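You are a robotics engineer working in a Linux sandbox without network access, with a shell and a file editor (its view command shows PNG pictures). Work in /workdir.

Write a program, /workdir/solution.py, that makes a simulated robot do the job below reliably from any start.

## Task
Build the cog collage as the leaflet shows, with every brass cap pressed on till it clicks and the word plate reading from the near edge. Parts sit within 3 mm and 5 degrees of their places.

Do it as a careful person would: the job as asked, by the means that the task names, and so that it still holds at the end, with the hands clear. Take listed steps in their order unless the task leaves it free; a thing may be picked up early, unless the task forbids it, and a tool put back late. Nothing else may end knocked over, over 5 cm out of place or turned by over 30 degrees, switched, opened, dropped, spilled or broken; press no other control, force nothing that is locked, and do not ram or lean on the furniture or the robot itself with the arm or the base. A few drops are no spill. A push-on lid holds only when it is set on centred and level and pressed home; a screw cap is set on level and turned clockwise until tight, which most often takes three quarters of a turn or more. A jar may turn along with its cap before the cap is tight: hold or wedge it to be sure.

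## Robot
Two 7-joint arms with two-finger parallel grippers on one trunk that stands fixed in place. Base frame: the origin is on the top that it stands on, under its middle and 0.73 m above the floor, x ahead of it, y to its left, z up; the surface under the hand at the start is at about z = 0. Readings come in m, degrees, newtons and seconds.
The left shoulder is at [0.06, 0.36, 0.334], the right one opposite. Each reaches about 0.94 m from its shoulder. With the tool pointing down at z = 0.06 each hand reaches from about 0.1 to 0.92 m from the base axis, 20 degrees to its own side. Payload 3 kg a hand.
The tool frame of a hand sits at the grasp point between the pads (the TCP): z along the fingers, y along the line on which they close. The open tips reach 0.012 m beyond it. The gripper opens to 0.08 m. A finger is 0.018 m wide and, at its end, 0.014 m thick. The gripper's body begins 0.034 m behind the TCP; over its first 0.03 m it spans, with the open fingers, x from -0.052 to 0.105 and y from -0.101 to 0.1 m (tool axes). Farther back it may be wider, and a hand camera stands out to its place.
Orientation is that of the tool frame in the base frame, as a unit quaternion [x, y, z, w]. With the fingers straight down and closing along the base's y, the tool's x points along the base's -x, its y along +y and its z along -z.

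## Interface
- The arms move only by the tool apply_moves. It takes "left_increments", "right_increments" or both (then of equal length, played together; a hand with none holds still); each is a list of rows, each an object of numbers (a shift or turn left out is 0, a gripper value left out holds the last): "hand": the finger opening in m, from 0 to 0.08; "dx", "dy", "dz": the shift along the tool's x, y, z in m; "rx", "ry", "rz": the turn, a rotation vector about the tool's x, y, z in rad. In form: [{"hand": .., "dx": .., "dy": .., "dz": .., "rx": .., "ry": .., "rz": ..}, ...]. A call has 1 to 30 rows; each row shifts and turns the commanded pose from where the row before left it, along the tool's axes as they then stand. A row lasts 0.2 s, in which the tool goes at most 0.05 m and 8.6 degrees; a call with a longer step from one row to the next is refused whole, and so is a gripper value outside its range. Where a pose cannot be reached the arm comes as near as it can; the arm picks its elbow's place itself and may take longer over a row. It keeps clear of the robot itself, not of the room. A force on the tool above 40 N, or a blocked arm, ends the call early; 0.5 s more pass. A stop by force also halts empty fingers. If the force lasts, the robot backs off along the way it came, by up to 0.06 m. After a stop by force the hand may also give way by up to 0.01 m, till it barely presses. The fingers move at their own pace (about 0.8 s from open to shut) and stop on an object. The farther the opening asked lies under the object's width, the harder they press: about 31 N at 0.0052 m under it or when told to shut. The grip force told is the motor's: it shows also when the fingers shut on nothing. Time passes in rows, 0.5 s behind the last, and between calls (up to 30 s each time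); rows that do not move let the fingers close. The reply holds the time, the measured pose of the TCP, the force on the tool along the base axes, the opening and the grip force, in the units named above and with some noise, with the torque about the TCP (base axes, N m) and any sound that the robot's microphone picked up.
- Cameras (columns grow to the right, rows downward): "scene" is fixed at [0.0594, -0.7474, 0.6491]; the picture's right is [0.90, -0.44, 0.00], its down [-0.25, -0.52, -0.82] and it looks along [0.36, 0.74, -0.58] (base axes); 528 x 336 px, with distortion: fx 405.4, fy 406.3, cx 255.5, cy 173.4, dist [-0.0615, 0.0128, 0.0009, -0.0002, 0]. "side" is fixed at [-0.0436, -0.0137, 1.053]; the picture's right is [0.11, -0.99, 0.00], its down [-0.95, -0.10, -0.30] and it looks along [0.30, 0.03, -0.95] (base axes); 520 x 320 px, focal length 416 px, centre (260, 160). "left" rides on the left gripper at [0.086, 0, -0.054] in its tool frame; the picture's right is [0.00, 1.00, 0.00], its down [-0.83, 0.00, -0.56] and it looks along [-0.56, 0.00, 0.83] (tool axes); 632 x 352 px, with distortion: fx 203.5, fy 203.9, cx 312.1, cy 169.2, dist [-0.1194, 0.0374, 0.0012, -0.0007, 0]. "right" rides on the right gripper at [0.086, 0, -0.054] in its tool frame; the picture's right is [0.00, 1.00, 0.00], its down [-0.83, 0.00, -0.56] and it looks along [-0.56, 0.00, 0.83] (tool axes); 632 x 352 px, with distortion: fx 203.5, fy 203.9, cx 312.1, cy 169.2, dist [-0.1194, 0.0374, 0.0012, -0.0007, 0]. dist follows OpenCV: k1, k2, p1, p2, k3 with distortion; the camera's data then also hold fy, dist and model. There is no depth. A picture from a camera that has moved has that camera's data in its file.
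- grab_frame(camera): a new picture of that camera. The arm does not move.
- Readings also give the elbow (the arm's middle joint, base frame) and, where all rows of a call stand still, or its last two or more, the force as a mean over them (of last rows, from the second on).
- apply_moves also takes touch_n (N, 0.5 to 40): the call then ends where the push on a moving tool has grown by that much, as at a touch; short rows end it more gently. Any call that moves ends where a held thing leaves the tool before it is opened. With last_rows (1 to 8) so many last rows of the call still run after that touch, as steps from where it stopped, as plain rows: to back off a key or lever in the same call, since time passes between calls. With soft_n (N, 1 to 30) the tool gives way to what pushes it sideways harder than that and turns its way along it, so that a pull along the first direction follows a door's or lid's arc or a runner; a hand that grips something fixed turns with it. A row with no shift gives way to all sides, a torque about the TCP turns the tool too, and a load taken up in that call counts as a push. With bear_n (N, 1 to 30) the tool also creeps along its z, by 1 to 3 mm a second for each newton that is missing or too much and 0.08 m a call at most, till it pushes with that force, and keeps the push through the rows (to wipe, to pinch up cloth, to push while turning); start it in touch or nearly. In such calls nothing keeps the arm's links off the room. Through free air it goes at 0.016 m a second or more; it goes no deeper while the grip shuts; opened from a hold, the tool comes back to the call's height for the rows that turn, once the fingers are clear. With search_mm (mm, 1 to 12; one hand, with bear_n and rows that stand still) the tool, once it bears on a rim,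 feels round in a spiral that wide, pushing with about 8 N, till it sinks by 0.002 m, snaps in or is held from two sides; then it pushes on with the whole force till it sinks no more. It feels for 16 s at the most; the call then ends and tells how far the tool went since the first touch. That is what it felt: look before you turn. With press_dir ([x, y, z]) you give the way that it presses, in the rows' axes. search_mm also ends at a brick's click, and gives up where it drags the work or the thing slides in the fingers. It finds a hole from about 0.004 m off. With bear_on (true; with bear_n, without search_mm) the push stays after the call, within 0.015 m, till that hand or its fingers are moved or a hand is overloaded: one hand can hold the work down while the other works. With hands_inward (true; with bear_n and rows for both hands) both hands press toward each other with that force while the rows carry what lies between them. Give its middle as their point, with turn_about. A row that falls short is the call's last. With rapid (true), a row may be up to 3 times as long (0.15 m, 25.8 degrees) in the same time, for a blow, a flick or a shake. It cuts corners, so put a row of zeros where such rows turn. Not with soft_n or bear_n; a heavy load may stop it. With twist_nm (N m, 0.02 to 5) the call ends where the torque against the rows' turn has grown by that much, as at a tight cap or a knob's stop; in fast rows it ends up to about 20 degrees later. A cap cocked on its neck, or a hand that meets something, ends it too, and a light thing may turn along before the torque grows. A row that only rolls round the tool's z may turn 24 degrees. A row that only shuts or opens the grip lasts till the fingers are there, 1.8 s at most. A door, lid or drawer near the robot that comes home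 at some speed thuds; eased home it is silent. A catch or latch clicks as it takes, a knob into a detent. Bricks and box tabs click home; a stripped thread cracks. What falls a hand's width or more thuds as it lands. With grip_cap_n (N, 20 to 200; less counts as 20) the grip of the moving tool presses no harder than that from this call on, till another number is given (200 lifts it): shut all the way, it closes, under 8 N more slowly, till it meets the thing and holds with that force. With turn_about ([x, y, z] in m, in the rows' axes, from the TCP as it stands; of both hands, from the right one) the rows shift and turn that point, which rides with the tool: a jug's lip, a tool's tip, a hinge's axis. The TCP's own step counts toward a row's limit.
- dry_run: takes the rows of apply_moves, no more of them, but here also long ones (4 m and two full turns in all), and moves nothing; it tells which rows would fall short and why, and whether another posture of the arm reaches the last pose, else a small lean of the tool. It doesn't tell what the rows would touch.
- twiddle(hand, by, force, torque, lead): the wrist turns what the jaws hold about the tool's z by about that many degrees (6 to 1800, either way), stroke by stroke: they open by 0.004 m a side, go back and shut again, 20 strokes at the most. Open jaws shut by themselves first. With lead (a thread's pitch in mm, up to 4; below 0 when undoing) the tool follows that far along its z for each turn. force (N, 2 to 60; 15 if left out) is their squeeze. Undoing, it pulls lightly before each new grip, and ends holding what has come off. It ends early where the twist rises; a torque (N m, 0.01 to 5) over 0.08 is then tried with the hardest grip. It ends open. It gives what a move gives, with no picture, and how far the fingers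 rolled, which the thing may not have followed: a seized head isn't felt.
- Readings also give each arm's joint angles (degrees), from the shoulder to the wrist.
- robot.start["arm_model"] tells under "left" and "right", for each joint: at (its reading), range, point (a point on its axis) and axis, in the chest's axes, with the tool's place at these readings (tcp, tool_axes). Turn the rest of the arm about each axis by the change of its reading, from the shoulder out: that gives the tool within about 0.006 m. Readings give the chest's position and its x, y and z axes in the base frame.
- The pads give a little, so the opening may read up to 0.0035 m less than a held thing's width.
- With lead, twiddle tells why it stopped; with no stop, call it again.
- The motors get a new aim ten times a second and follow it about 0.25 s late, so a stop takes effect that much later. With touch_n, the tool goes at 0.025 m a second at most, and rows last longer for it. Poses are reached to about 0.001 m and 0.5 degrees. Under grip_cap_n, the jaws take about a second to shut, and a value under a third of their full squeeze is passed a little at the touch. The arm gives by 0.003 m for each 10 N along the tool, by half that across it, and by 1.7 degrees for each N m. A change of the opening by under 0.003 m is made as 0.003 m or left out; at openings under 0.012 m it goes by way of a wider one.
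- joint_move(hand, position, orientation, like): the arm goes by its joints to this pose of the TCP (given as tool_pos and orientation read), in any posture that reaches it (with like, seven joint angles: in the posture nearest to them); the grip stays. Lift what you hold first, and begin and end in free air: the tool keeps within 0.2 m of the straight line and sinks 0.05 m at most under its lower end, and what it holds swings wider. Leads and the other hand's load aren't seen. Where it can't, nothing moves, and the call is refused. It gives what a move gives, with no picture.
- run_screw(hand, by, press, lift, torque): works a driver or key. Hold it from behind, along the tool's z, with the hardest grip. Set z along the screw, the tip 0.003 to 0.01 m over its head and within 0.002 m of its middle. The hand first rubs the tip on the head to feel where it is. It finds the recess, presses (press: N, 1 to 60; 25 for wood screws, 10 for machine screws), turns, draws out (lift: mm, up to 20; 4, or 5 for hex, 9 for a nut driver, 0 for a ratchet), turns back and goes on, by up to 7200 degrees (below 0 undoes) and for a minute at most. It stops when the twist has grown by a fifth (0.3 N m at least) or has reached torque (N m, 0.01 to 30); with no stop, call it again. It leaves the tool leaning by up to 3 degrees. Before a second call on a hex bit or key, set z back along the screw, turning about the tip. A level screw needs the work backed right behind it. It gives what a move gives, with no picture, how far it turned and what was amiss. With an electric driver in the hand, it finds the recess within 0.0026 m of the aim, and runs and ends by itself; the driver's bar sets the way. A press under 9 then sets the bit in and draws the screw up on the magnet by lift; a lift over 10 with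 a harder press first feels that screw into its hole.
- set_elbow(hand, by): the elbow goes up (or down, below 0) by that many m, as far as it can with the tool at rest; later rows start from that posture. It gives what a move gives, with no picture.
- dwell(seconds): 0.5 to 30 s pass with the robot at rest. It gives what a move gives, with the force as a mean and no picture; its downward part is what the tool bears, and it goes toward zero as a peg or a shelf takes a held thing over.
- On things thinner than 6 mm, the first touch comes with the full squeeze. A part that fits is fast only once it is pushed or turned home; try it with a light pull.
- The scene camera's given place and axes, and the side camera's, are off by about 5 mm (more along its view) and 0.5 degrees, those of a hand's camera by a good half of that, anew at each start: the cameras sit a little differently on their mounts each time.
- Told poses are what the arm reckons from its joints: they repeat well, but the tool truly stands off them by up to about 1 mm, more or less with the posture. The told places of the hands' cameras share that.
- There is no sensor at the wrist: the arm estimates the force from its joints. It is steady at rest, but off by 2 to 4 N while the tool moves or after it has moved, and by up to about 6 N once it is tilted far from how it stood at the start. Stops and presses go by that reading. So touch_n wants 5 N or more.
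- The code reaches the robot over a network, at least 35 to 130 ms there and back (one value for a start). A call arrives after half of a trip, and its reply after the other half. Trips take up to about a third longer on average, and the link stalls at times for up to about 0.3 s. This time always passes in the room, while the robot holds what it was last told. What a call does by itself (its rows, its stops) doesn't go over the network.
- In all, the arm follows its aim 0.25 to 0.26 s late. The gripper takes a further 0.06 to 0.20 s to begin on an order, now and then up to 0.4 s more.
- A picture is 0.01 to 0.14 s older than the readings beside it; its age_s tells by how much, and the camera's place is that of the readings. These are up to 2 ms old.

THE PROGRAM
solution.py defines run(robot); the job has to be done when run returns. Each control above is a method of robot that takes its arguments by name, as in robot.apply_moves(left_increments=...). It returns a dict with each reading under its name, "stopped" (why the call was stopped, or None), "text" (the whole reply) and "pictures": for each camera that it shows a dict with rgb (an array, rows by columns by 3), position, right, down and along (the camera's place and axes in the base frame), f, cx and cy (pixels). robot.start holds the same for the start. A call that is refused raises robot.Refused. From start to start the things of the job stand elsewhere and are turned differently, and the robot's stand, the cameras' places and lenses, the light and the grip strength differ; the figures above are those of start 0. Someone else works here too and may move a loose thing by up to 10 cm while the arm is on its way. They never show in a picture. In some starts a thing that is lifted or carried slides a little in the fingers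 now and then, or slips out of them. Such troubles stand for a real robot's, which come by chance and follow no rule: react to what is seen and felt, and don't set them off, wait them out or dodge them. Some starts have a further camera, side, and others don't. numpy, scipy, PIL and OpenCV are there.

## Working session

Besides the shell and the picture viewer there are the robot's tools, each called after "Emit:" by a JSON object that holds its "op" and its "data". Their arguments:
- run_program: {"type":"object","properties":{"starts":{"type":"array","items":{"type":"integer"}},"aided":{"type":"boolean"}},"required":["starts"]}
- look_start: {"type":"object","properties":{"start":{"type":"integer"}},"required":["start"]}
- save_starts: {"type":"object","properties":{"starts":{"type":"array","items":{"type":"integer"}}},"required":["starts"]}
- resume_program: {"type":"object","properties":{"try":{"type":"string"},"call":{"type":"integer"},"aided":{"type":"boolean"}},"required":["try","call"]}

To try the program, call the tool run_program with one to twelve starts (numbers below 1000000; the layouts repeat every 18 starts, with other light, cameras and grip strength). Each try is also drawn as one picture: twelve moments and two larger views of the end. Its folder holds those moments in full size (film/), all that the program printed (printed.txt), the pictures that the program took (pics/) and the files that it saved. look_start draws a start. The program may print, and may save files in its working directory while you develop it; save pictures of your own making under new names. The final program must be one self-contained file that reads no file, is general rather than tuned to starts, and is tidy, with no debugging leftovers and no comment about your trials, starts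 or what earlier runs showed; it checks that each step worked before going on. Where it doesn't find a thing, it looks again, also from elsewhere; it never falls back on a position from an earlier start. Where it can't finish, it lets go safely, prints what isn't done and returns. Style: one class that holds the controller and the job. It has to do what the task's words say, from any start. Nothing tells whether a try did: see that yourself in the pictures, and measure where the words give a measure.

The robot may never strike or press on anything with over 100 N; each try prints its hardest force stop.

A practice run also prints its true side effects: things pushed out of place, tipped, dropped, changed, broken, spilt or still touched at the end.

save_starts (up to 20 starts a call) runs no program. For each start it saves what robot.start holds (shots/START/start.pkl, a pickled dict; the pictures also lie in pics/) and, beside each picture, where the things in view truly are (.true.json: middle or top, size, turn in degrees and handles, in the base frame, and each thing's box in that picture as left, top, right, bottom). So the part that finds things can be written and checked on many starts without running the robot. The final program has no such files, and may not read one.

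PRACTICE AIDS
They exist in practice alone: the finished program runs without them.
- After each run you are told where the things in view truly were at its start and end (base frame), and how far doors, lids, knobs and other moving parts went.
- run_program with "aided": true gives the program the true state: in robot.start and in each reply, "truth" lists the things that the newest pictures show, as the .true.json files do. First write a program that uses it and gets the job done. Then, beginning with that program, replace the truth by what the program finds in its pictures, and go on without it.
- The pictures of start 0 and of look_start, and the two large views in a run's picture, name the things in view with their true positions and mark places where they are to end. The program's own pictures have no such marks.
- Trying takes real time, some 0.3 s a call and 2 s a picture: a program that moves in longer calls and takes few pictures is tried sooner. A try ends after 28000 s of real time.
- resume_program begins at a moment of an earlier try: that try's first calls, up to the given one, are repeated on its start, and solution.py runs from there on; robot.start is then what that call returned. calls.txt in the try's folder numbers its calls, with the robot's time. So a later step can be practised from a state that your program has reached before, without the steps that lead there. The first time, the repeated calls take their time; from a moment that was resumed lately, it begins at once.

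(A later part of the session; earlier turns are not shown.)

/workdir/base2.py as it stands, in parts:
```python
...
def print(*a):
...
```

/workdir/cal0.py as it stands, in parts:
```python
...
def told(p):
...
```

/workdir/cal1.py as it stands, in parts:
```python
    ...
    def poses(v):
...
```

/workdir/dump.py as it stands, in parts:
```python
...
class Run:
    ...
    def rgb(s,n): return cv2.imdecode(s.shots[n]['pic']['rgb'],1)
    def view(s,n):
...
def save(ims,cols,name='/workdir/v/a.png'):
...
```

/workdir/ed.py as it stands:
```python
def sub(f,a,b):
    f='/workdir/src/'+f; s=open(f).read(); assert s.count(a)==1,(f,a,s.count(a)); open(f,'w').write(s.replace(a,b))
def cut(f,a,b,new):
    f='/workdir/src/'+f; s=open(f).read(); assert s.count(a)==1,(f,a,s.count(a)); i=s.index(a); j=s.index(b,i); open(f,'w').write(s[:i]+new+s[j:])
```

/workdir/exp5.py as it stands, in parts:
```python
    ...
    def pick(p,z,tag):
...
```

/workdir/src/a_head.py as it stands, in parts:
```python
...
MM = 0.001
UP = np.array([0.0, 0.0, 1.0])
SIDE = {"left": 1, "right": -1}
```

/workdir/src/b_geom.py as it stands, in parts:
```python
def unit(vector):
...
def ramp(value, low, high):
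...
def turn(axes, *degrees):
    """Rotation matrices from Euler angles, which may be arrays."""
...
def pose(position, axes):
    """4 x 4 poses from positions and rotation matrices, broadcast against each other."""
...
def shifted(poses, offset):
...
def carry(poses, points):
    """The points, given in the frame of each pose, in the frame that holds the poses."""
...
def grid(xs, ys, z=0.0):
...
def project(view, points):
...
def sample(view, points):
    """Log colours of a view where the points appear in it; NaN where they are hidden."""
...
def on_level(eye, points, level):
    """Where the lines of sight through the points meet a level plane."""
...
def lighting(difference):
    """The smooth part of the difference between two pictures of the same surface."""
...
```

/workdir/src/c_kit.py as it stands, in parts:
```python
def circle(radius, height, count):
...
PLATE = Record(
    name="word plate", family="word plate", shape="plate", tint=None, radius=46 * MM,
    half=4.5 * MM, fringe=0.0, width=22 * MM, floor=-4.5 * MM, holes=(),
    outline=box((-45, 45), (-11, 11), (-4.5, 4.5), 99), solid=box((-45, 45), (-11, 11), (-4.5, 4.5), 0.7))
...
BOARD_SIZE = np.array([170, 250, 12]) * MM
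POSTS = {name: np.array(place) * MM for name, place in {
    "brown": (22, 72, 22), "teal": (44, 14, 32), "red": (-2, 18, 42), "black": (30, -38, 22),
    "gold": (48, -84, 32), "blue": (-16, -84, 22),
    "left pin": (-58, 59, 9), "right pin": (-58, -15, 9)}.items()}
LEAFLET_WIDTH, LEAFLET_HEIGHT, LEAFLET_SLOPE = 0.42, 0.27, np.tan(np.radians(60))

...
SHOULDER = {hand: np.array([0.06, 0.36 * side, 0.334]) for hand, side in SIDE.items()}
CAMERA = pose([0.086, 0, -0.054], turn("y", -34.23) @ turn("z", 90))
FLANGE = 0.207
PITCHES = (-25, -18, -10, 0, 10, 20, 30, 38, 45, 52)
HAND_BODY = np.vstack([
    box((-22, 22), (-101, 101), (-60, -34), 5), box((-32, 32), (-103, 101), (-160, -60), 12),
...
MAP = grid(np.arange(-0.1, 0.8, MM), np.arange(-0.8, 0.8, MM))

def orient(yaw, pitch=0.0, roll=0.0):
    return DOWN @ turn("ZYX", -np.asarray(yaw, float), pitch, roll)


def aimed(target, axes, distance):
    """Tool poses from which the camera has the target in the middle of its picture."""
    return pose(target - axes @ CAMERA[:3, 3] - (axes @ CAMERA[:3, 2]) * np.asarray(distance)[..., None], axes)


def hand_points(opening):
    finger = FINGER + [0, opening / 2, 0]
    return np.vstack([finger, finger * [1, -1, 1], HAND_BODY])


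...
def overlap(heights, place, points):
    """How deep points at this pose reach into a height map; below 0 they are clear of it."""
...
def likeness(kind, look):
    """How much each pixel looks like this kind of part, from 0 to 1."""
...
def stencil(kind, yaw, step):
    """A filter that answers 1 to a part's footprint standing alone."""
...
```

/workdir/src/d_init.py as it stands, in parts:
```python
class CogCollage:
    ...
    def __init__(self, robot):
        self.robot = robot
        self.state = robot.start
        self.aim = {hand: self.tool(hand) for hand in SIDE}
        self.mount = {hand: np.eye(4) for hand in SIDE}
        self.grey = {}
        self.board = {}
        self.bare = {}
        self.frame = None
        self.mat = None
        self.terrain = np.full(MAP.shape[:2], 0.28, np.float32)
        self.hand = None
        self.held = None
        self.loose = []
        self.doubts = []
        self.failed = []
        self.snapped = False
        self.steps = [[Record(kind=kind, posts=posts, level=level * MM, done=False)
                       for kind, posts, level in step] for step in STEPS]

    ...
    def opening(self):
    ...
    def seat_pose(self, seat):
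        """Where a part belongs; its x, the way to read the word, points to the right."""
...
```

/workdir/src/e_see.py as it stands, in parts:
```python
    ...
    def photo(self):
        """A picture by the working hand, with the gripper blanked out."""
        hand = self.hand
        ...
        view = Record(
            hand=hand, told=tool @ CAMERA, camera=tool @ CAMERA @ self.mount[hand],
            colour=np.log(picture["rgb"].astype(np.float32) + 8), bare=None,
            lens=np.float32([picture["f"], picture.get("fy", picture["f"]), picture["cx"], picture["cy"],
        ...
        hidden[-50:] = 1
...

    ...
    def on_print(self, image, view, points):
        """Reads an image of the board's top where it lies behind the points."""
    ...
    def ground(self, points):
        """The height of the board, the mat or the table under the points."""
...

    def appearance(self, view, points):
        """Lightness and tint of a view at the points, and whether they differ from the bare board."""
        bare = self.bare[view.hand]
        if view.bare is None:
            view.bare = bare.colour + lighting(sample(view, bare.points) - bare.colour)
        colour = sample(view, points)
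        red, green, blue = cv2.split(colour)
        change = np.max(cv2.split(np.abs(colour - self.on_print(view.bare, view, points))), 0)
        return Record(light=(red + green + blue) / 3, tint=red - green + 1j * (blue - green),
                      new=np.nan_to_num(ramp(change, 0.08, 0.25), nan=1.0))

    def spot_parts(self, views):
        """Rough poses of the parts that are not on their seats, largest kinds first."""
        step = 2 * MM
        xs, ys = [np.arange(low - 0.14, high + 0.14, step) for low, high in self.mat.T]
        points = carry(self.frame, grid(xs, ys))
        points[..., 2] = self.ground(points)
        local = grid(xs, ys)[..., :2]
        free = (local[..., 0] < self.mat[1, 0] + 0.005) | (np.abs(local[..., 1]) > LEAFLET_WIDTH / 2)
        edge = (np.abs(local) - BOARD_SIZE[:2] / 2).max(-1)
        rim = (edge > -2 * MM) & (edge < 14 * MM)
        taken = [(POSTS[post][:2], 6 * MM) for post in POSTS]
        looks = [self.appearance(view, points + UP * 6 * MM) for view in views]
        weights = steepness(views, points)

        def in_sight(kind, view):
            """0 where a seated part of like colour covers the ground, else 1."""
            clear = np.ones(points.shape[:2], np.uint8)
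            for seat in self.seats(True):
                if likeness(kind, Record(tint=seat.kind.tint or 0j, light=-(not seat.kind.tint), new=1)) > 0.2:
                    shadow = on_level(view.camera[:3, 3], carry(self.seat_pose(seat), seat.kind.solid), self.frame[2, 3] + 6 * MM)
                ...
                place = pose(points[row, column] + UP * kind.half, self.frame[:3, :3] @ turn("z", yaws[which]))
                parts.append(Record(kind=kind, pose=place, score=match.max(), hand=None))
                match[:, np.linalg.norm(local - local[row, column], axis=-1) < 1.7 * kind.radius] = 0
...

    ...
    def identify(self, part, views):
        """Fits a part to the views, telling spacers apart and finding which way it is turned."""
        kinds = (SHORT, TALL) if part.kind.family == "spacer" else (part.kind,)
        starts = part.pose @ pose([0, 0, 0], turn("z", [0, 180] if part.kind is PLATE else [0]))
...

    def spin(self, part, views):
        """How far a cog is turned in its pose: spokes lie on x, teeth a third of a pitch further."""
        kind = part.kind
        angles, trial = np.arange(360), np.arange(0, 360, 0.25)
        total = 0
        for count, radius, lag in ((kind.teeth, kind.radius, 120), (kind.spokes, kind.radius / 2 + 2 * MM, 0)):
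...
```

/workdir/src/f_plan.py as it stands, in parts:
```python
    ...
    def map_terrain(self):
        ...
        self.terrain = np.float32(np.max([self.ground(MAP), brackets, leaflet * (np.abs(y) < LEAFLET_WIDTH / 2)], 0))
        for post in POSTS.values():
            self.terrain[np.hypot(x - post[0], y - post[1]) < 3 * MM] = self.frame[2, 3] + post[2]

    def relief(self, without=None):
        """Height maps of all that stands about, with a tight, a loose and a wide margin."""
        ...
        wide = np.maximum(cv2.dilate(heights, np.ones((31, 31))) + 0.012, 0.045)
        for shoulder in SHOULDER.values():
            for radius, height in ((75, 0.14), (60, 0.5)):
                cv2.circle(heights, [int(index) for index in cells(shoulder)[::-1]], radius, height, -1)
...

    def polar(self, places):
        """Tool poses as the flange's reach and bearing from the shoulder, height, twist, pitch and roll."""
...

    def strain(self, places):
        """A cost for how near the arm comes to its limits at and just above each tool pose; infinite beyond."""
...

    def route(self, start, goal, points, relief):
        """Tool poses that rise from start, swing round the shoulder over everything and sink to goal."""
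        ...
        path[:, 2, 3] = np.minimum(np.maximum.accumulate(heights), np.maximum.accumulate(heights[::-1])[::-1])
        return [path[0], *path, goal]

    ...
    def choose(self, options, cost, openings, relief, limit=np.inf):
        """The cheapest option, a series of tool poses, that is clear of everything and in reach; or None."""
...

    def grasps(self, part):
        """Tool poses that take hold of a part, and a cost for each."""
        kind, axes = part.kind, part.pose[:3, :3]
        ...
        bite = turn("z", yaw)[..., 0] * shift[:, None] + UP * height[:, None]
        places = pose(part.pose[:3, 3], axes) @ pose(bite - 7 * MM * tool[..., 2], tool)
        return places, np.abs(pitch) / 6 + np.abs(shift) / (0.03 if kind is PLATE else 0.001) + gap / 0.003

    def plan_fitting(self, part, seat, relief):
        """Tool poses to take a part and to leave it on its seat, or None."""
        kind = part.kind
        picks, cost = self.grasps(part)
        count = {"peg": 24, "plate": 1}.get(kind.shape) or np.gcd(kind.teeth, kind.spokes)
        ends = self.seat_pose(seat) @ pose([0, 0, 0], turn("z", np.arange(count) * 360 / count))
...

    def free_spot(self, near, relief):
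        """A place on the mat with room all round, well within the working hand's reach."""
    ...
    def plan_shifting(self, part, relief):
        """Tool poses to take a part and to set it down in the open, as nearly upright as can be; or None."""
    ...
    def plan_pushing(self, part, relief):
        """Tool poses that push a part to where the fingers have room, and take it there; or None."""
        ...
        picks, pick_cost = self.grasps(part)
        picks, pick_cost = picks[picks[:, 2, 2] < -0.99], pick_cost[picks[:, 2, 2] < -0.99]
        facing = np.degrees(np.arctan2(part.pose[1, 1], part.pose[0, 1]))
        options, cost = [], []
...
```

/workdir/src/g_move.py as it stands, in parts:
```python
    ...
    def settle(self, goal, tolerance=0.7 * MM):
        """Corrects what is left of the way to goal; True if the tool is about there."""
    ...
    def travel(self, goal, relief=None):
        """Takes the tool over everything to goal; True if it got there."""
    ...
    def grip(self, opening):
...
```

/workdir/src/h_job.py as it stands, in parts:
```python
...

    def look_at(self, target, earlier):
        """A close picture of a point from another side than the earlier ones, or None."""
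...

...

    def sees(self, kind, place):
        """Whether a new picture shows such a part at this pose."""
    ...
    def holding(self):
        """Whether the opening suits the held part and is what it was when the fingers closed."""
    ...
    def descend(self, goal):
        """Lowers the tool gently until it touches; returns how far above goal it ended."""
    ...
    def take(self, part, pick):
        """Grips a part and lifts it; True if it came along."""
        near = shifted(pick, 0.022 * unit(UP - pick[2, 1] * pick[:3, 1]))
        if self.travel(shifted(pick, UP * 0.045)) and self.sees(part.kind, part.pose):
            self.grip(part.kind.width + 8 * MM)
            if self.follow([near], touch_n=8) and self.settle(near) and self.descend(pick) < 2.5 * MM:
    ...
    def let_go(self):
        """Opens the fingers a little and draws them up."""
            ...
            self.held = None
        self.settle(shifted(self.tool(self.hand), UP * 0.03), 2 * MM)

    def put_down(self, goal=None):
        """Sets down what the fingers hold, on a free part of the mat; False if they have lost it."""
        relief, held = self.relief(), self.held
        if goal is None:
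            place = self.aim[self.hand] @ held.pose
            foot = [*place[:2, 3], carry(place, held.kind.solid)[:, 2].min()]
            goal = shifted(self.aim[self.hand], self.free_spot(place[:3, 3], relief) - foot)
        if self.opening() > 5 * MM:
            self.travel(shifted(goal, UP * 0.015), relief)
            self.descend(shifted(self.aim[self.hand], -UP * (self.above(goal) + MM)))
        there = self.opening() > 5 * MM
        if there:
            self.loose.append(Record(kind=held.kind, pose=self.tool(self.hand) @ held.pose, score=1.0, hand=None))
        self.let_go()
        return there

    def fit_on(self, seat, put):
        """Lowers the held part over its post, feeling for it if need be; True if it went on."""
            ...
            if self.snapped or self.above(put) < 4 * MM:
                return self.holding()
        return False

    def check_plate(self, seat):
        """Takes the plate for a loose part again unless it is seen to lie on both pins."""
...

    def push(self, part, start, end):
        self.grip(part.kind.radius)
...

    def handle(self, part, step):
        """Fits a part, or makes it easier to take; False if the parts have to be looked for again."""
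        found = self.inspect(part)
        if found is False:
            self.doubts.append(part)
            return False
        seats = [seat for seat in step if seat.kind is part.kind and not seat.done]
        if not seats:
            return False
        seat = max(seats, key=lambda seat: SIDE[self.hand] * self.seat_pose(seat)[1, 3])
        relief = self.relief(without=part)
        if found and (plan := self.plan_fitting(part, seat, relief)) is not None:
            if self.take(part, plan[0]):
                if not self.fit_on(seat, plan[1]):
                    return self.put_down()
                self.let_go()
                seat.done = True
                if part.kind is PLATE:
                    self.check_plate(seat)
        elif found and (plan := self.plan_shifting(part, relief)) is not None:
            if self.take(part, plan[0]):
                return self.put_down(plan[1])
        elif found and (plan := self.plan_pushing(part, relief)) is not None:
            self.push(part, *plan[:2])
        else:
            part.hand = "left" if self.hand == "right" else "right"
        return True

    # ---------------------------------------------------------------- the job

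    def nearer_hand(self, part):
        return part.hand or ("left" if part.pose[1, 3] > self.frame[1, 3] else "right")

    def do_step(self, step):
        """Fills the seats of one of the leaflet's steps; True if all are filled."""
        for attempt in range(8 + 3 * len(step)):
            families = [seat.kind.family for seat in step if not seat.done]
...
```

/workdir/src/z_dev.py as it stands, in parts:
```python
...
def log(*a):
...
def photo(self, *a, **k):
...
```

View /workdir/v/a.png

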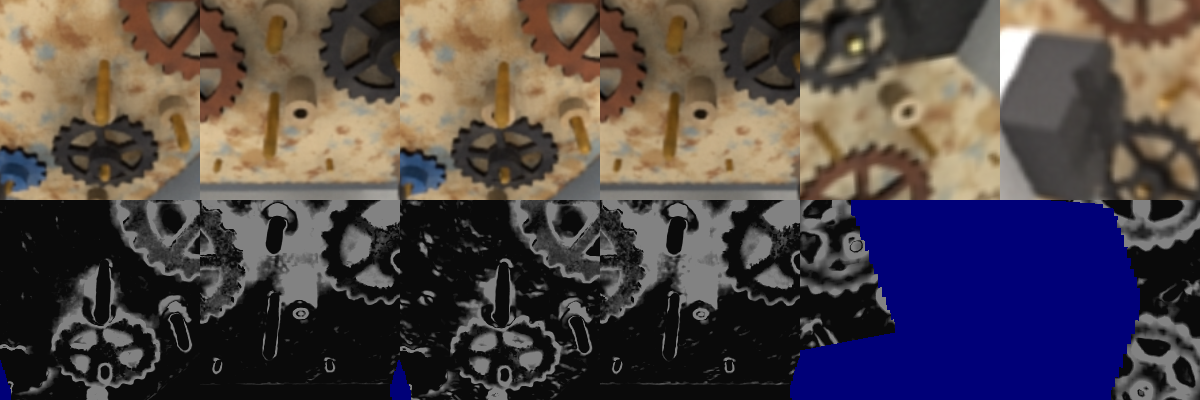

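```bash
cd /workdir && sed -n '350,359p' runs/012_start26/log.txt | cut -c1-130 | grep 'photo\|#235'; cat > t11.py <<'EOF'
from dump import *
r=Run('012_start26')
a=r.rgb(42); 
n=[int(l.split('photo v')[1].split()[0]) for l in r.log[350:360] if 'photo v' in l]
ims=[r.rgb(42),r.rgb(n[0]),r.rgb(n[1])]
f=sorted(glob.glob('runs/012_start26/film/*'))
sc=cv2.imread(f[0])[...,::-1]; ims.append(cv2.resize(sc,(632,352)))
v=r.view(42); u,w=project(v,np.array([[.594,.256,.005]])); cv2.circle(ims[0],(int(u[0]),int(w[0])),8,(255,0,0),1)
save(ims,2); print(r.j.mat,r.j.frame[:3,3])
EOF
OMP_NUM_THREADS=1 python t11.py
```

```text
    photo v49 
    #235 l 11  T(598.0 320.9 108.1|-101 -15 -2) o79.6 F [-1.9, -0.5, -0.3] q3,4 [-22.5, 126.9] t 411.4 STOP stopped in row 11 (lef
    photo v50 
[[-0.12 -0.4 ]
 [ 0.19  0.4 ]] [0.26 0.04 0.02]
```

View /workdir/v/a.png

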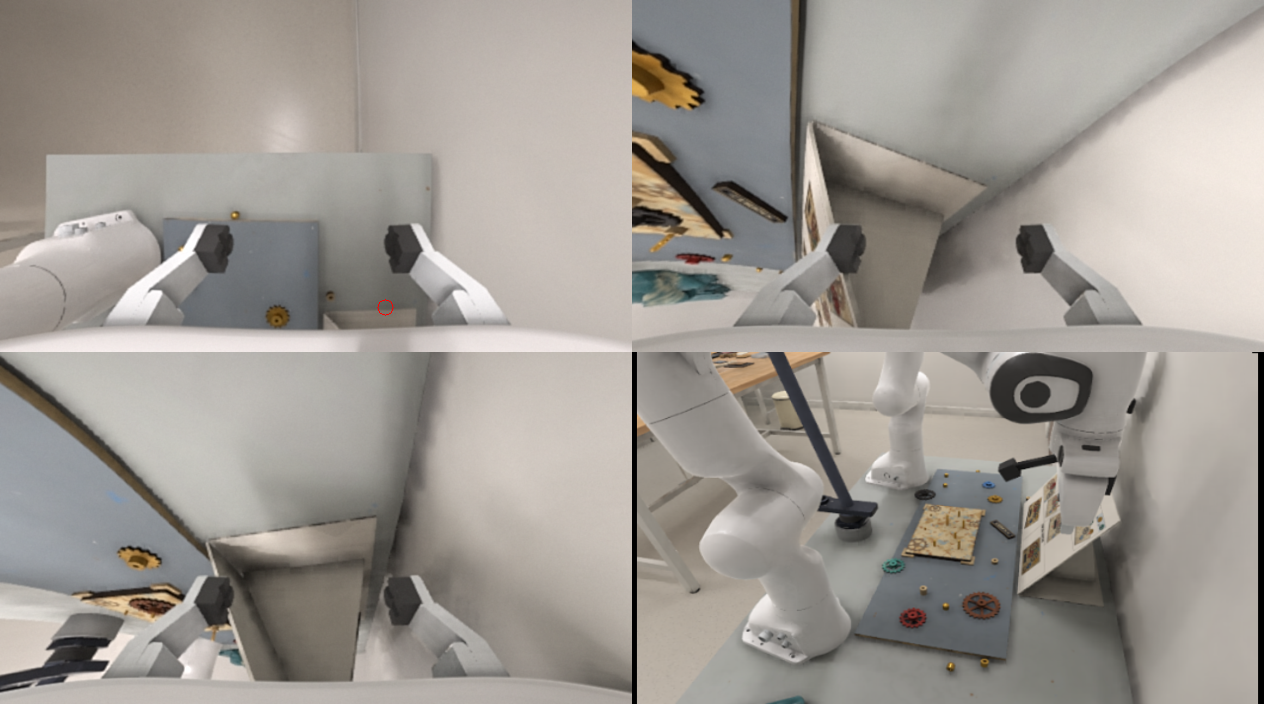

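```bash
cd /workdir && sed -n '652,826p' runs/012_start23/log.txt | grep -v '^ *#' | cut -c1-215 | awk '{$1=$1};1' | awk '!/^DRY/ || (c++%7==0)' | head -30; echo; sed -n '728,885p' runs/012_start31/log.txt | grep -v '^ *#' | cut -c1-215 | awk '{$1=$1};1' | awk '!/^DRY/ || (c++%12==0)' | head -30
```

```text
< handle True 38.1s
> handle capP(171.1 376.7 7.0|yaw0 tilt0) s0.97
> inspect capP(171.1 376.7 7.0|yaw0 tilt0) s0.97
< inspect None 0.8s
< handle True 0.9s
> handle capP(305.2 350.9 18.1|yaw0 tilt0) s0.96
> inspect capP(305.2 350.9 18.1|yaw0 tilt0) s0.96
photo v84
photo v85
> identify capP(305.2 350.9 18.1|yaw0 tilt0) s0.96 [v84, v85]
< identify capP(304.9 349.8 18.1|yaw0 tilt0) s0.76 l0.08 e[0.87 0.66] TRUE brass err[-0.1 -0.2 0.1] tilt0 dyaw0 1.5s
photo v86
> identify capP(304.9 349.8 18.1|yaw0 tilt0) s0.96 [v84, v85, v86]
< identify capP(304.8 349.8 18.1|yaw0 tilt0) s0.8 l0.12 e[0.86 0.66 0.87] TRUE brass err[-0.2 -0.2 0.1] tilt0 dyaw0 2.1s
photo v87
> identify capP(304.8 349.8 18.1|yaw0 tilt0) s0.96 [v84, v85, v86, v87]
< identify capP(304.8 349.8 18.1|yaw0 tilt0) s0.76 l0.12 e[0.85 0.67 0.87 0.66] TRUE brass err[-0.2 -0.2 0.1] tilt0 dyaw0 2.7s
< inspect True 24.4s
> plan_fitting capP(304.8 349.8 18.1|yaw0 tilt0) s0.96 seat:red
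< plan_fitting [T(307.2 349.8 27.9|-0 20 0) T(308.9 5.7 74.7|-60 20 0)] 1.4s
> take capP(304.8 349.8 18.1|yaw0 tilt0) s0.96 T(307.2 349.8 27.9|-0 20 0)
photo v88
sees cap 0.82 TRUE brass err[-0.2 -0.2 0.1] tilt0 dyaw0
< take True 6.8s
> fit_on seat:red T(308.9 5.7 74.7|-60 20 0)
photo v89 held TRUE brass err[-0.7 -0.4 0.1] tilt0 dyaw-0
< fit_on True 11.5s
< handle True 47.1s
> handle capP(171.1 376.7 7.0|yaw0 tilt0) s0.97
> inspect capP(171.1 376.7 7.0|yaw0 tilt0) s0.97

> handle capP(149.9 285.4 7.0|yaw0 tilt0) s0.99
> inspect capP(149.9 285.4 7.0|yaw0 tilt0) s0.99
< inspect None 0.6s
< handle True 0.7s
> handle capP(319.8 305.9 18.3|yaw0 tilt0) s0.93
> inspect capP(319.8 305.9 18.3|yaw0 tilt0) s0.93
photo v94
photo v95
> identify capP(319.8 305.9 18.3|yaw0 tilt0) s0.93 [v94, v95]
< identify capP(321.0 305.7 18.3|yaw0 tilt0) s0.86 l0.19 e[0.87 0.84] TRUE brass err[ 0. -0.3 0.3] tilt0 dyaw-0 1.7s
< inspect True 8.9s
> plan_fitting capP(321.0 305.7 18.3|yaw0 tilt0) s0.93 seat:red
< plan_fitting [T(323.3 305.1 28.0|-15 20 0) T(308.9 5.9 74.8|-60 20 -0)] 1.1s
> take capP(321.0 305.7 18.3|yaw0 tilt0) s0.93 T(323.3 305.1 28.0|-15 20 0)
photo v96
sees cap 0.81 TRUE brass err[ 0. -0.3 0.3] tilt0 dyaw-0
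< take True 7.9s
> fit_on seat:red T(308.9 5.9 74.8|-60 20 -0)
photo v97 held TRUE brass err[ 0.1 -0.4 0.1] tilt2 dyaw0
< fit_on True 10.5s
< handle True 32.4s
> handle capP(149.9 285.4 7.0|yaw0 tilt0) s0.99
> inspect capP(149.9 285.4 7.0|yaw0 tilt0) s0.99
DRY right hand would fall short: row 29, 30 (row 29: the arm would meet the robot's body; short by 0.023 m and 2.0 degrees; no clear posture reaches the last pose from here)
photo v98
DRY right hand would fall short: row 5, 7, 8, 9 (row 5: the arm would meet the robot's body; short by 0.003 m and 2.0 degrees; another posture of the arm reaches the last pose)
DRY right hand would fall short: row 16, 22 (row 16: the arm would meet the robot's body; short by 0.005 m and 5.0 degrees; no clear posture reaches the last pose from here)
photo v99
> identify capP(149.9 285.4 7.0|yaw0 tilt0) s0.99 [v98, v99]
< identify capP(153.6 286.3 7.2|yaw-0 tilt90) s0.76 l0.05 e[0.75 0.76] TRUE brass err[-0.4 0.3 0.2] tilt89 dyaw-0 1.2s
```

```bash
cd /workdir && sed -n '738,830p' runs/012_start23/log.txt | grep -v '^ *#' | grep -v 'photo\|> ident'| cut -c1-215 | awk '{$1=$1};1' | awk '!/^DRY/ || (c++%9==0)' | head -18; echo; sed -n '772,885p' runs/012_start31/log.txt | grep -v '^ *#' | grep -v 'photo\|> ident' | cut -c1-215 | awk '{$1=$1};1' | awk '!/^DRY/ || (c++%14==0)' | tail -18; python - <<'EOF'
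import cv2,glob,numpy as np
a=[cv2.resize(cv2.imread(f'/workdir/shots/{i}/pics/000_scene.png'),None,fx=1.2,fy=1.2) for i in (5,13)]
h=max(x.shape[0] for x in a); cv2.imwrite('/workdir/v/a.png',np.hstack([np.pad(x,((0,h-x.shape[0]),(0,0),(0,0))) for x in a]))
EOF
```

```text
DRY right hand would fall short: row 3, 5, 6, 7, 8, 9, 11, 12, 13, 14, 15, 17, 18, 19, 20, 21, 23, 24, 25, 26, 27, 29 (row 3: the arm would meet the robot's body; short by 0.006 m and 4.0 degrees; no clear postu
< identify capP(171.3 376.3 7.0|yaw0 tilt0) s0.73 l0.05 e[0.72 0.74 0.73] TRUE brass err[-0.7 0.3 0. ] tilt0 dyaw-0 2.1s
DRY right hand would fall short: row 5, 8, 11, 13, 16, 19, 21, 24 (row 5: the arm would meet the other arm; short by 0.008 m and 6.0 degrees; no clear posture reaches the last pose from here)
< identify capP(171.3 376.3 7.0|yaw0 tilt0) s0.73 l0.06 e[0.72 0.74 0.72 0.74] TRUE brass err[-0.7 0.3 0. ] tilt0 dyaw-0 2.2s
< inspect True 37.6s
> plan_fitting capP(171.3 376.3 7.0|yaw0 tilt0) s0.97 seat:teal
DRY right hand would fall short: row 3, 5, 6, 7, 8, 10, 12, 29 (row 3: the arm would meet the robot's body; short by 0.008 m and 5.0 degrees; another posture of the arm reaches the last pose)
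DRY right hand would fall short: row 3, 4, 5, 6, 7, 8, 9, 10, 11, 12, 13, 14, 15, 16, 17, 18, 19 (row 3: the arm would meet the robot's body; short by 0.008 m and 5.0 degrees; another posture of the arm reaches
DRY right hand would fall short: row 4, 5, 7, 9, 10, 13, 15, 16, 29, 30 (row 4: the arm would meet the robot's body; short by 0.008 m and 5.0 degrees; another posture of the arm reaches the last pose)
< plan_fitting None 24.5s
> plan_shifting capP(171.3 376.3 7.0|yaw0 tilt0) s0.97
DRY right hand would fall short: row 3, 4, 5, 6, 7, 8, 9, 10, 11, 12, 13, 14, 15, 16, 17 (row 3: the arm would meet the robot's body; short by 0.009 m and 5.0 degrees; another posture of the arm reaches the last
DRY right hand would fall short: row 3, 4, 5, 6, 7, 8, 9, 10, 11, 12, 13, 14, 15, 16, 17 (row 3: the arm would meet the robot's body; short by 0.009 m and 6.0 degrees; another posture of the arm reaches the last
DRY right hand would fall short: row 4, 5, 6, 7, 8, 9, 10, 11, 12, 13, 14, 15, 16, 17, 18 (row 4: the arm would meet the robot's body; short by 0.012 m and 7.0 degrees; another posture of the arm reaches the las
< plan_shifting None 48.1s
> plan_pushing capP(171.3 376.3 7.0|yaw0 tilt0) s0.97
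< plan_pushing None 18.3s
< handle True 128.6s

< identify capP(153.6 286.3 7.2|yaw-0 tilt90) s0.76 l0.05 e[0.75 0.76] TRUE brass err[-0.4 0.3 0.2] tilt89 dyaw-0 1.2s
DRY right hand would fall short: row 5, 7, 8 (row 5: the arm would meet the robot's body; short by 0.005 m and 3.0 degrees; another posture of the arm reaches the last pose)
< identify capP(153.6 286.3 7.2|yaw-1 tilt90) s0.76 l0.05 e[0.75 0.76 0.77] TRUE brass err[-0.4 0.3 0.2] tilt89 dyaw-0 2.2s
DRY right hand would fall short: row 14, 16, 18, 20, 22, 24, 26, 28, 30 (row 14: the arm would meet the robot's body; short by 0.006 m and 7.0 degrees; no clear posture reaches the last pose from here; it does w
DRY right hand would fall short: row 12, 16, 20, 24, 28 (row 12: the arm would meet the robot's body; short by 0.013 m and 5.0 degrees; no clear posture reaches the last pose from here)
< identify capP(153.7 286.4 7.2|yaw-1 tilt90) s0.76 l0.06 e[0.75 0.75 0.77 0.77] TRUE brass err[-0.3 0.4 0.2] tilt89 dyaw0 1.7s
< inspect True 44.9s
> plan_fitting capP(153.7 286.4 7.2|yaw-1 tilt90) s0.99 seat:teal
< plan_fitting None 0.0s
> plan_shifting capP(153.7 286.4 7.2|yaw-1 tilt90) s0.99
DRY right hand would fall short: row 5, 6, 7, 8, 9, 10, 11, 12, 13, 14, 15, 16, 17, 18, 19, 20 (row 5: the arm would meet the robot's body; short by 0.008 m and 6.0 degrees; another posture of the arm reaches th
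< plan_shifting None 47.7s
> plan_pushing capP(153.7 286.4 7.2|yaw-1 tilt90) s0.99
< plan_pushing None 0.0s
< handle True 92.6s
> handle capP(153.7 286.4 7.2|yaw-1 tilt90) s0.99
> inspect capP(153.7 286.4 7.2|yaw-1 tilt90) s0.99
< inspect None 0.7s
```

View /workdir/v/a.png

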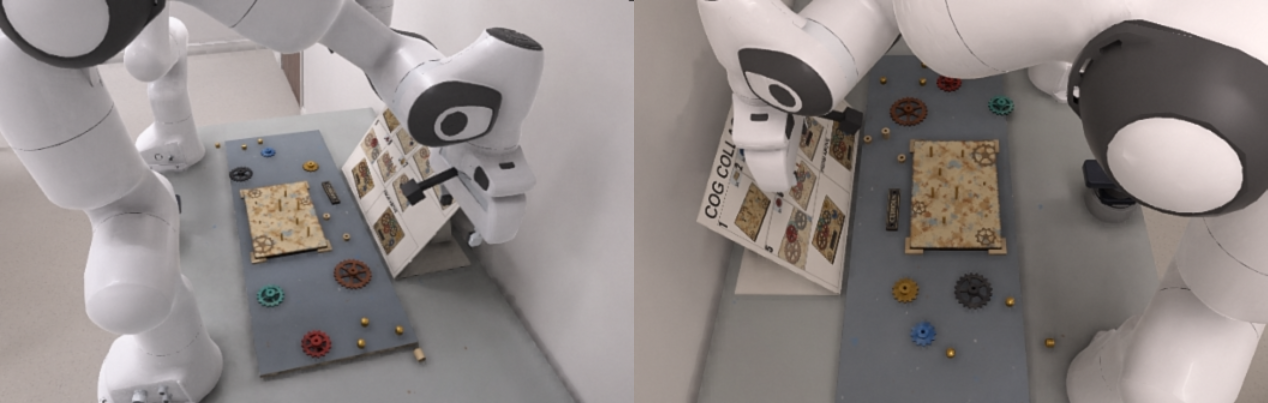

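```bash
cd /workdir && cp -r src /tmp/src_012 && python - <<'EOF'
from ed import *
# --- kit
cut('c_kit.py','def aimed(','def hand_points','''def aimed(target, axes, distance, right=0.0, up=0.0):
    """Tool poses from which the camera sees the target, so many degrees off its picture's middle."""
    sight = (CAMERA[:3, :3] @ turn("YX", right, up))[..., 2] * np.asarray(distance)[..., None]
    return pose(target - (axes @ (CAMERA[:3, 3] + sight)[..., None])[..., 0], axes)


''')
sub('c_kit.py','LEAFLET_WIDTH, LEAFLET_HEIGHT, LEAFLET_SLOPE = 0.42, 0.27, np.tan(np.radians(60))','LEAFLET_WIDTH, LEAFLET_DEPTH, LEAFLET_HEIGHT, LEAFLET_SLOPE = 0.42, 0.21, 0.27, np.tan(np.radians(60))')
sub('d_init.py','        self.frame = None\n','        self.before = {}\n        self.frame = None\n')
sub('c_kit.py','def orient(','''def loose_part(kind, place, score=1.0, hand=None, fallen=False):
    """A part that lies about; hand is the one to take it, fallen says that it is sought on the board."""
    return Record(kind=kind, pose=place, score=score, hand=hand, fallen=fallen)


def orient(''')
# --- seeing
sub('e_see.py','+ 8), bare=None,','+ 8), bare=None, before=None,')
cut('e_see.py','    def appearance(','    def spot_parts','''    def appearance(self, view, points):
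        """Lightness and tint of a view at the points, and whether they differ from what was there."""
        bare = self.bare[view.hand]
        if view.before:
            earlier = sample(view.before, on_level(view.camera[:3, 3], points, bare.corner[2, 3]))
        else:
            if view.bare is None:
                view.bare = bare.colour + lighting(sample(view, bare.points) - bare.colour)
            earlier = self.on_print(view.bare, view, points)
        colour = sample(view, points)
        red, green, blue = cv2.split(colour)
        change = np.max(cv2.split(np.abs(colour - earlier)), 0)
        return Record(light=(red + green + blue) / 3, tint=red - green + 1j * (blue - green),
                      new=np.nan_to_num(ramp(change, 0.08, 0.25), nan=1.0))

    def spot_fallen(self, kind, views):
        """The rough pose of a part that is new on the board or beside it, or None."""
        step = 2 * MM
        sheet = carry(self.frame, grid(*[np.arange(-size / 2 - 0.04, size / 2 + 0.04, step) for size in BOARD_SIZE[:2]]))
        found = []
        for points in sheet + UP * np.arange(-6, 50, 4)[:, None, None, None] * MM:
            like = np.nan_to_num(np.nanmean([likeness(kind, self.appearance(view, points)) for view in views], 0))
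            for yaw in np.arange(0, 180, 10) if kind is PLATE else [0]:
                match = cv2.filter2D(np.float32(like), -1, stencil(kind, yaw, step), borderType=cv2.BORDER_CONSTANT)
                place = pose(points.reshape(-1, 3)[match.argmax()], self.frame[:3, :3] @ turn("z", yaw))
                found.append(loose_part(kind, place, match.max(), self.hand, True))
        best = max(found, key=lambda part: part.score)
        return best if best.score > 0.15 else None

''')
sub('e_see.py','(np.abs(local[..., 1]) > LEAFLET_WIDTH / 2)','(np.abs(local[..., 1]) > LEAFLET_WIDTH / 2 + 0.018)')
sub('e_see.py','Record(kind=kind, pose=place, score=match.max(), hand=None)','loose_part(kind, place, match.max())')
sub('e_see.py','if part.kind.family == "spacer" else (part.kind,)','if part.kind.family == "spacer" and not part.fallen else (part.kind,)')
# --- planning
sub('f_plan.py','''        for shoulder in SHOULDER.values():
''','''        heights[MAP[..., 0] > self.leaflet_back] = 1.0
        for shoulder in SHOULDER.values():
''')
sub('d_init.py','        self.mat = None\n','        self.mat = None\n        self.leaflet_back = np.inf\n')
sub('f_plan.py','''        for post in POSTS.values():
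''','''        self.leaflet_back = self.frame[0, 3] + self.mat[1, 0] + LEAFLET_DEPTH
        for post in POSTS.values():
''')
cut('f_plan.py','    def strain(','    def route','''    def extension(self, places):
        """How far the wrist is from the shoulder at these tool poses."""
        along = places[..., :3, 2]
        flange = places[..., :3, 3] - FLANGE * along - SHOULDER[self.hand]
        outward = unit(flange - along * (flange * along).sum(-1, keepdims=True))
        return np.linalg.norm(flange - 0.088 * outward, axis=-1)

    def eased(self, places):
        """The tool poses, moved away from the shoulder where the arm would have to fold too tightly."""
        outward = unit((places[..., :3, 3] - FLANGE * places[..., :3, 2] - SHOULDER[self.hand]) * [1, 1, 0])
        for _ in range(3):
            places = shifted(places, outward * np.maximum(0.225 - self.extension(places), 0)[..., None])
        return places

    def strain(self, places):
        """A cost for how near the arm comes to its limits at and just above each pose; infinite beyond."""
        wrist = self.extension(np.array([places, shifted(places, UP * LIFT)]))
        near, far, twist = wrist.min(0), wrist.max(0), np.abs(self.polar(places)[:, 3])
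        cost = 12 * ramp(near, 0.275, 0.215) ** 2 + 3 * ramp(far, 0.66, 0.715) + 2 * ramp(twist, 100, 155)
        return np.where((near > 0.215) & (far < 0.715) & (twist < 155), cost, np.inf)

''')
sub('c_kit.py','FLANGE = 0.207\n','FLANGE = 0.207\nLIFT = 0.022\n')
sub('f_plan.py','''        return [path[0], *path, goal]''','''        return [*self.eased(path[[0, *range(len(path))]]), goal]''')
cut('f_plan.py','    def grasps(','    def plan_fitting','''    def grasps(self, part, relief, offset=0.0):
        """Tool poses that take hold of a part, once it is moved by offset, and a cost for each."""
        kind, axes = part.kind, part.pose[:3, :3]
        yaws, shifts, floor = np.arange(0, 360, 15), [0], kind.floor
        if kind is PLATE:
            yaws, shifts = [0, 180], np.arange(-30, 31, 10) * MM
        elif kind.shape == "peg":
            floor, shifts = (kind.solid @ axes[2]).min(), (0, -4.5 * MM, 4.5 * MM)
            axes = turn("z", np.degrees(np.arctan2(axes[1, 2], axes[0, 2])))
        yaw, pitch, shift, gap = np.array(list(product(yaws, PITCHES, shifts, np.array([2, 3.5, 5.2, 7]) * MM))).T
        tool = orient(yaw, pitch)
        height = floor + gap - 5 * MM * tool[:, 2, 2] + 9 * MM * np.abs(tool[:, 2, 0])
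        bite = turn("z", yaw)[..., 0] * shift[:, None] + UP * height[:, None]
        places = pose(part.pose[:3, 3] + offset, axes) @ pose(bite - 7 * MM * tool[..., 2], tool)
        askew = np.abs(np.abs(places[:, :3, 1] @ part.pose[:3, 2]) - 0.5) < 0.4
        cost = np.abs(pitch) / 6 + np.abs(shift) / (0.03 if kind is PLATE else 0.001) + gap / 0.003
        cost += 12 * askew + 12 * (gap > 6 * MM)
        body = hand_points(kind.width + 8 * MM)
        usable = [index for index in np.flatnonzero(np.isfinite(self.strain(places)))
                  if overlap(relief.tight, places[index], body) < 0]
        return places[usable], cost[usable]

''')
sub('f_plan.py','''        kind = part.kind
        picks, cost = self.grasps(part)
        count''','''        kind = part.kind
        picks, cost = self.grasps(part, relief)
        count''')
sub('f_plan.py','''        picks, cost = self.grasps(part)
        spot''','''        picks, cost = self.grasps(part, relief)
        if not len(picks):
            return None
        spot''')
EOF
grep -n 'def plan_pushing' -A26 src/f_plan.py | head -5
```

```text
186:    def plan_pushing(self, part, relief):
187-        """Tool poses that push a part to where the fingers have room, and take it there; or None."""
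188-        kind, middle = part.kind, part.pose[:3, 3]
189-        if part.pose[2, 2] < 0.99:
190-            return None
```

```bash
cd /workdir && python - <<'EOF'
from ed import *
sub('f_plan.py','''    def grasps(self, part, relief, offset=0.0):
        """Tool poses that take hold of a part, once it is moved by offset, and a cost for each."""''','''    def grasps(self, part):
        """Tool poses that take hold of a part, and a cost for each."""''')
sub('f_plan.py','part.pose[:3, 3] + offset, axes','part.pose[:3, 3], axes')
cut('f_plan.py','''        cost += 12 * askew''','''    def plan_fitting''','''        return places, cost + 12 * askew + 12 * (gap > 6 * MM)

''')
sub('f_plan.py','''        picks, cost = self.grasps(part, relief)
        count''','''        picks, cost = self.grasps(part)
        count''')
sub('f_plan.py','''        picks, cost = self.grasps(part, relief)
        if not len(picks):
            return None
''','''        picks, cost = self.grasps(part)
        body, cost = hand_points(kind.width + 8 * MM), cost + self.strain(picks)
        usable = [index for index in np.argsort(cost)[:np.isfinite(cost).sum()]
                  if overlap(relief.tight, picks[index], body) < 0][:800]
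        if not usable:
            return None
        picks, cost = picks[usable], cost[usable]
''')
sub('f_plan.py','''        picks, pick_cost = picks[picks[:, 2, 2] < -0.99], pick_cost[picks[:, 2, 2] < -0.99]
''','''        plain = (picks[:, 2, 2] < -0.99) & (pick_cost < 1.7)
        picks, pick_cost = picks[plain], pick_cost[plain]
''')
cut('h_job.py','    def look_at(','    def sees','''    def watch(self):
        """Pictures of the board from the same three places each time."""
        self.grip(0.08)
        views = []
        for y, pitch in ((0.07, 30), (0, 5), (-0.07, 30)):
            self.travel(aimed(self.frame[:3, 3] + [0.02, y * SIDE[self.hand], 0], orient(0, pitch), 0.17))
            views.append(self.photo())
        return views

    def find_on_board(self, kind):
        """The part that has come to lie on the board since this hand last watched it, or None."""
        if self.hand not in self.before:
            return None
        views = self.watch()
        for view, before in zip(views, self.before[self.hand]):
            view.before = before
        part = self.spot_fallen(kind, views)
        found = part and self.identify(part, views)
        return found if found and found.score > 0.25 else None

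    def look_at(self, target, earlier):
        """A close picture of a point from another side than the earlier ones, or None."""
        yaw, pitch, distance, right, up = np.array(list(product(
            np.arange(0, 360, 15), (-15, -4, 10, 22, 34, 46), (0.14, 0.17, 0.21), (0, -28, 28), (0, 22)))).T
        places = aimed(target, orient(yaw, pitch), distance, right, up)
        sights = unit(target - (places @ CAMERA)[:, :3, 3])
        cost = np.abs(pitch + 4) / 15 + distance / 0.03 + (np.abs(right) + up) / 20
        for view in earlier:
            cost += 8 * ramp(sights @ unit(target - view.told[:3, 3]), 0.45, 1.0) ** 2
        relief = self.relief()
        relief.tight = np.maximum(relief.loose, relief.wide - 0.01)
        relief.loose = np.maximum(relief.loose, relief.wide)
        option = self.choose(places[:, None], cost + 9 * (sights[:, 2] > -0.6), [self.opening()], relief)
        if option is None:
            return None
        if not self.travel(option[0], relief):
            self.failed.append(option[0])
        return self.photo()

    def on_board(self, part):
        return self.ground(part.pose[None, :3, 3])[0] > self.frame[2, 3] - MM

    def inspect(self, part):
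        """Measures a loose part from close by; False if it isn't there, None if this hand can't see it."""
        if part.fallen or self.on_board(part):
            found = self.find_on_board(part.kind)
            if found:
                part.pose, part.fallen = found.pose, True
            if part.fallen:
                return bool(found)
        self.grip(0.08)
        views, found = [], None
        while len(views) < 4 and not (found and found.lead > 0.15):
            view = self.look_at(part.pose[:3, 3], views)
            if view is None:
                break
            views.append(view)
            if len(views) > 1:
                found = self.identify(part, views)
                seated = any(np.linalg.norm((self.seat_pose(seat) - found.pose)[:3, 3]) < 6 * MM for seat in self.seats(True))
                if found.each.min() < 0.3 or seated:
                    return False
                part.kind, part.pose = found.kind, found.pose
        return found and True

''')
sub('h_job.py','''        near = shifted(pick, 0.022 * unit(UP - pick[2, 1] * pick[:3, 1]))
        if self.travel(shifted(pick, UP * 0.045)) and self.sees(part.kind, part.pose):
''','''        near = shifted(pick, LIFT * unit(UP - pick[2, 1] * pick[:3, 1]))
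        if self.travel(self.eased(shifted(pick, UP * 0.045))) and (part.fallen or self.sees(part.kind, part.pose)):
''')
sub('h_job.py','''        self.settle(shifted(self.tool(self.hand), UP * 0.03), 2 * MM)''','''        self.settle(shifted(self.tool(self.hand), UP * LIFT), 2 * MM)''')
cut('h_job.py','    def put_down(','    def fit_on','''    def put_down(self, goal=None):
        """Sets down what the fingers hold on a free part of the mat, and notes where to look for it."""
        relief, held = self.relief(), self.held
        if goal is None:
            place = self.aim[self.hand] @ held.pose
            foot = [*place[:2, 3], carry(place, held.kind.solid)[:, 2].min()]
            goal = shifted(self.aim[self.hand], self.free_spot(place[:3, 3], relief) - foot)
        if self.opening() > 5 * MM and self.travel(shifted(goal, UP * 0.015), relief):
            self.descend(shifted(goal, -UP * MM))
        lost = self.opening() < 5 * MM
        self.loose.append(loose_part(held.kind, self.tool(self.hand) @ held.pose, 1.0 + lost, self.hand, lost))
        self.let_go()

''')
sub('h_job.py','''                return self.holding()
        return False
''','''                return self.snapped or self.holding()
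        return False
''')
cut('h_job.py','    def check_plate(','    def push(','''    def confirm(self, seat):
        """Counts a seat as filled, unless its part is seen to lie off it; a cap's click is proof enough."""
        found = None if self.snapped else self.find_on_board(seat.kind)
        if found:
            error = np.linalg.inv(self.seat_pose(seat)) @ found.pose
            leaning = seat.kind.shape != "peg" and np.linalg.norm(error[2, :2]) > 0.1
            if leaning or np.linalg.norm(error[:3, 3]) > 4 * MM:
                self.loose.append(loose_part(seat.kind, found.pose, 2.0, self.hand, True))
                return
        seat.done = True
        self.before = {}

''')
cut('h_job.py','    def handle(','    # ---------------------------------------------------------------- the job','''    def handle(self, part, step):
        """Fits a part, or makes it easier to take; False if the parts have to be looked for again."""
        if self.hand not in self.before and not any(other.fallen for other in self.loose):
            self.before[self.hand] = self.watch()
        found = self.inspect(part)
        if found is False:
            self.doubts += [] if part.fallen else [part]
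            return False
        seats = [seat for seat in step if seat.kind is part.kind and not seat.done]
        if not seats:
            return False
        seat = max(seats, key=lambda seat: SIDE[self.hand] * self.seat_pose(seat)[1, 3])
        relief = self.relief(without=part)
        certain = found and not (part.fallen and part.kind.shape == "peg")
        if certain and (plan := self.plan_fitting(part, seat, relief)) is not None:
            if not self.take(part, plan[0]):
                return True
            if self.fit_on(seat, plan[1]):
                self.let_go()
                self.confirm(seat)
            else:
                self.put_down()
        elif found and (plan := self.plan_shifting(part, relief)) is not None:
            if self.take(part, plan[0]):
                self.put_down(plan[1])
        elif found and (plan := self.plan_pushing(part, relief)) is not None:
            self.push(part, *plan[:2])
        else:
            part.hand = "left" if self.hand == "right" else "right"
        return True

''')
sub('h_job.py','range(8 + 3 * len(step))','range(12 + 3 * len(step))')
sub('z_dev.py','check_plate','confirm find_on_board spot_fallen')
EOF
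sed -i 's/Record(kind=K\[t\[.name.\]\],pose=\(pose(.*\),score=1,hand=None)/loose_part(K[t["name"]],\1)/' t9.py; grep -n loose_part t9.py | cut -c1-80; (OMP_NUM_THREADS=1 python t9.py 5 14 7 > o1.txt 2>&1 & OMP_NUM_THREADS=1 python t9.py 13 8 4 > o2.txt 2>&1; wait); cat o1.txt o2.txt | cut -c1-150
```

```text
16:    j.loose=[loose_part(K[t["name"]],pose(t['centre'],turn('ZY',t['yaw'],t['t
start 5 16
  push l capP(172.0 376.0 7.0|yaw4 tilt0) s1.0 None
  fit r capP(172.0 376.0 7.0|yaw4 tilt0) s1.0 [T(174.2 376.0 16.6|180 -18 0) T(334.2 61.3 54.9|161 -18 0)]
  push l word plateP(455.0 60.0 15.8|yaw-86 tilt0) s1.0 [T(478.5 61.6 25.3|4 0 0) T(459.6 60.3 25.3|4 0 0) T(439.0 58.9 25.3|-86 0 0)]
  shift l word plateP(439.0 58.9 15.8|yaw-86 tilt0) s1.0 [T(439.0 58.9 25.3|-86 0 0) T(437.0 189.0 25.8|-90 0 0)] P(437.0 189.0 16.3|yaw-90 tilt0)
  fit l word plateP(437.0 189.0 15.5|yaw-90 tilt0) s1.0 [T(437.0 220.2 26.4|-90 -10 0) T(252.6 42.8 38.4|-90 -10 0)]
  21s
start 14 16
  push l word plateP(403.0 45.0 15.7|yaw-98 tilt0) s1.0 [T(426.3 41.7 25.2|-8 0 0) T(407.5 44.4 25.2|-8 0 0) T(387.2 47.2 25.2|-98 0 0)]
  fit l word plateP(387.2 47.2 15.7|yaw-98 tilt0) s1.0 [T(391.5 78.1 29.8|-98 -10 -0) T(202.0 43.5 41.2|-90 -10 0)]
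  12s
start 7 16
  push l word plateP(455.0 60.0 15.8|yaw-86 tilt0) s1.0 [T(478.5 61.6 25.3|4 0 0) T(455.6 60.0 25.3|4 0 0) T(435.0 58.6 25.3|-86 0 0)]
  shift l word plateP(435.0 58.6 15.8|yaw-86 tilt0) s1.0 [T(435.0 58.6 25.3|-86 0 0) T(435.0 190.0 25.8|-90 0 0)] P(435.0 190.0 16.3|yaw-90 tilt0)
  fit l word plateP(435.0 190.0 15.5|yaw-90 tilt0) s1.0 [T(435.0 220.0 28.2|-90 0 0) T(252.0 42.2 40.8|-90 0 0)]
  11s
start 13 16
  7s
start 8 16
  shift l word plateP(411.0 79.0 15.6|yaw-50 tilt0) s1.0 [T(392.5 101.1 26.4|-50 10 0) T(387.0 267.8 26.9|-90 10 0)] P(387.0 239.0 16.1|yaw-90 tilt0)
  shift l word plateP(387.0 239.0 15.5|yaw-90 tilt0) s1.0 [T(387.0 239.0 25.0|-90 0 0) T(387.0 239.0 25.6|-90 0 0)] P(387.0 239.0 16.1|yaw-90 tilt0)
  shift l word plateP(387.0 239.0 15.5|yaw-90 tilt0) s1.0 [T(387.0 239.0 25.0|-90 0 0) T(387.0 239.0 25.6|-90 0 0)] P(387.0 239.0 16.1|yaw-90 tilt0)
  shift l word plateP(387.0 239.0 15.5|yaw-90 tilt0) s1.0 [T(387.0 239.0 25.0|-90 0 0) T(387.0 239.0 25.6|-90 0 0)] P(387.0 239.0 16.1|yaw-90 tilt0)
  shift l word plateP(387.0 239.0 15.5|yaw-90 tilt0) s1.0 [T(387.0 239.0 25.0|-90 0 0) T(387.0 239.0 25.6|-90 0 0)] P(387.0 239.0 16.1|yaw-90 tilt0)
  25s
start 4 16
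  push l word plateP(455.0 60.0 15.3|yaw-86 tilt0) s1.0 [T(478.5 61.6 24.8|4 0 0) T(455.6 60.0 24.8|4 0 0) T(435.0 58.6 24.8|-86 0 0)]
  shift l word plateP(435.0 58.6 15.3|yaw-86 tilt0) s1.0 [T(435.0 58.6 24.8|-86 0 0) T(435.0 190.0 25.3|-90 0 0)] P(435.0 190.0 15.8|yaw-90 tilt0)
  fit l word plateP(435.0 190.0 15.5|yaw-90 tilt0) s1.0 [T(435.0 220.0 26.5|-90 0 0) T(252.1 42.0 38.4|-90 0 0)]
  13s
```

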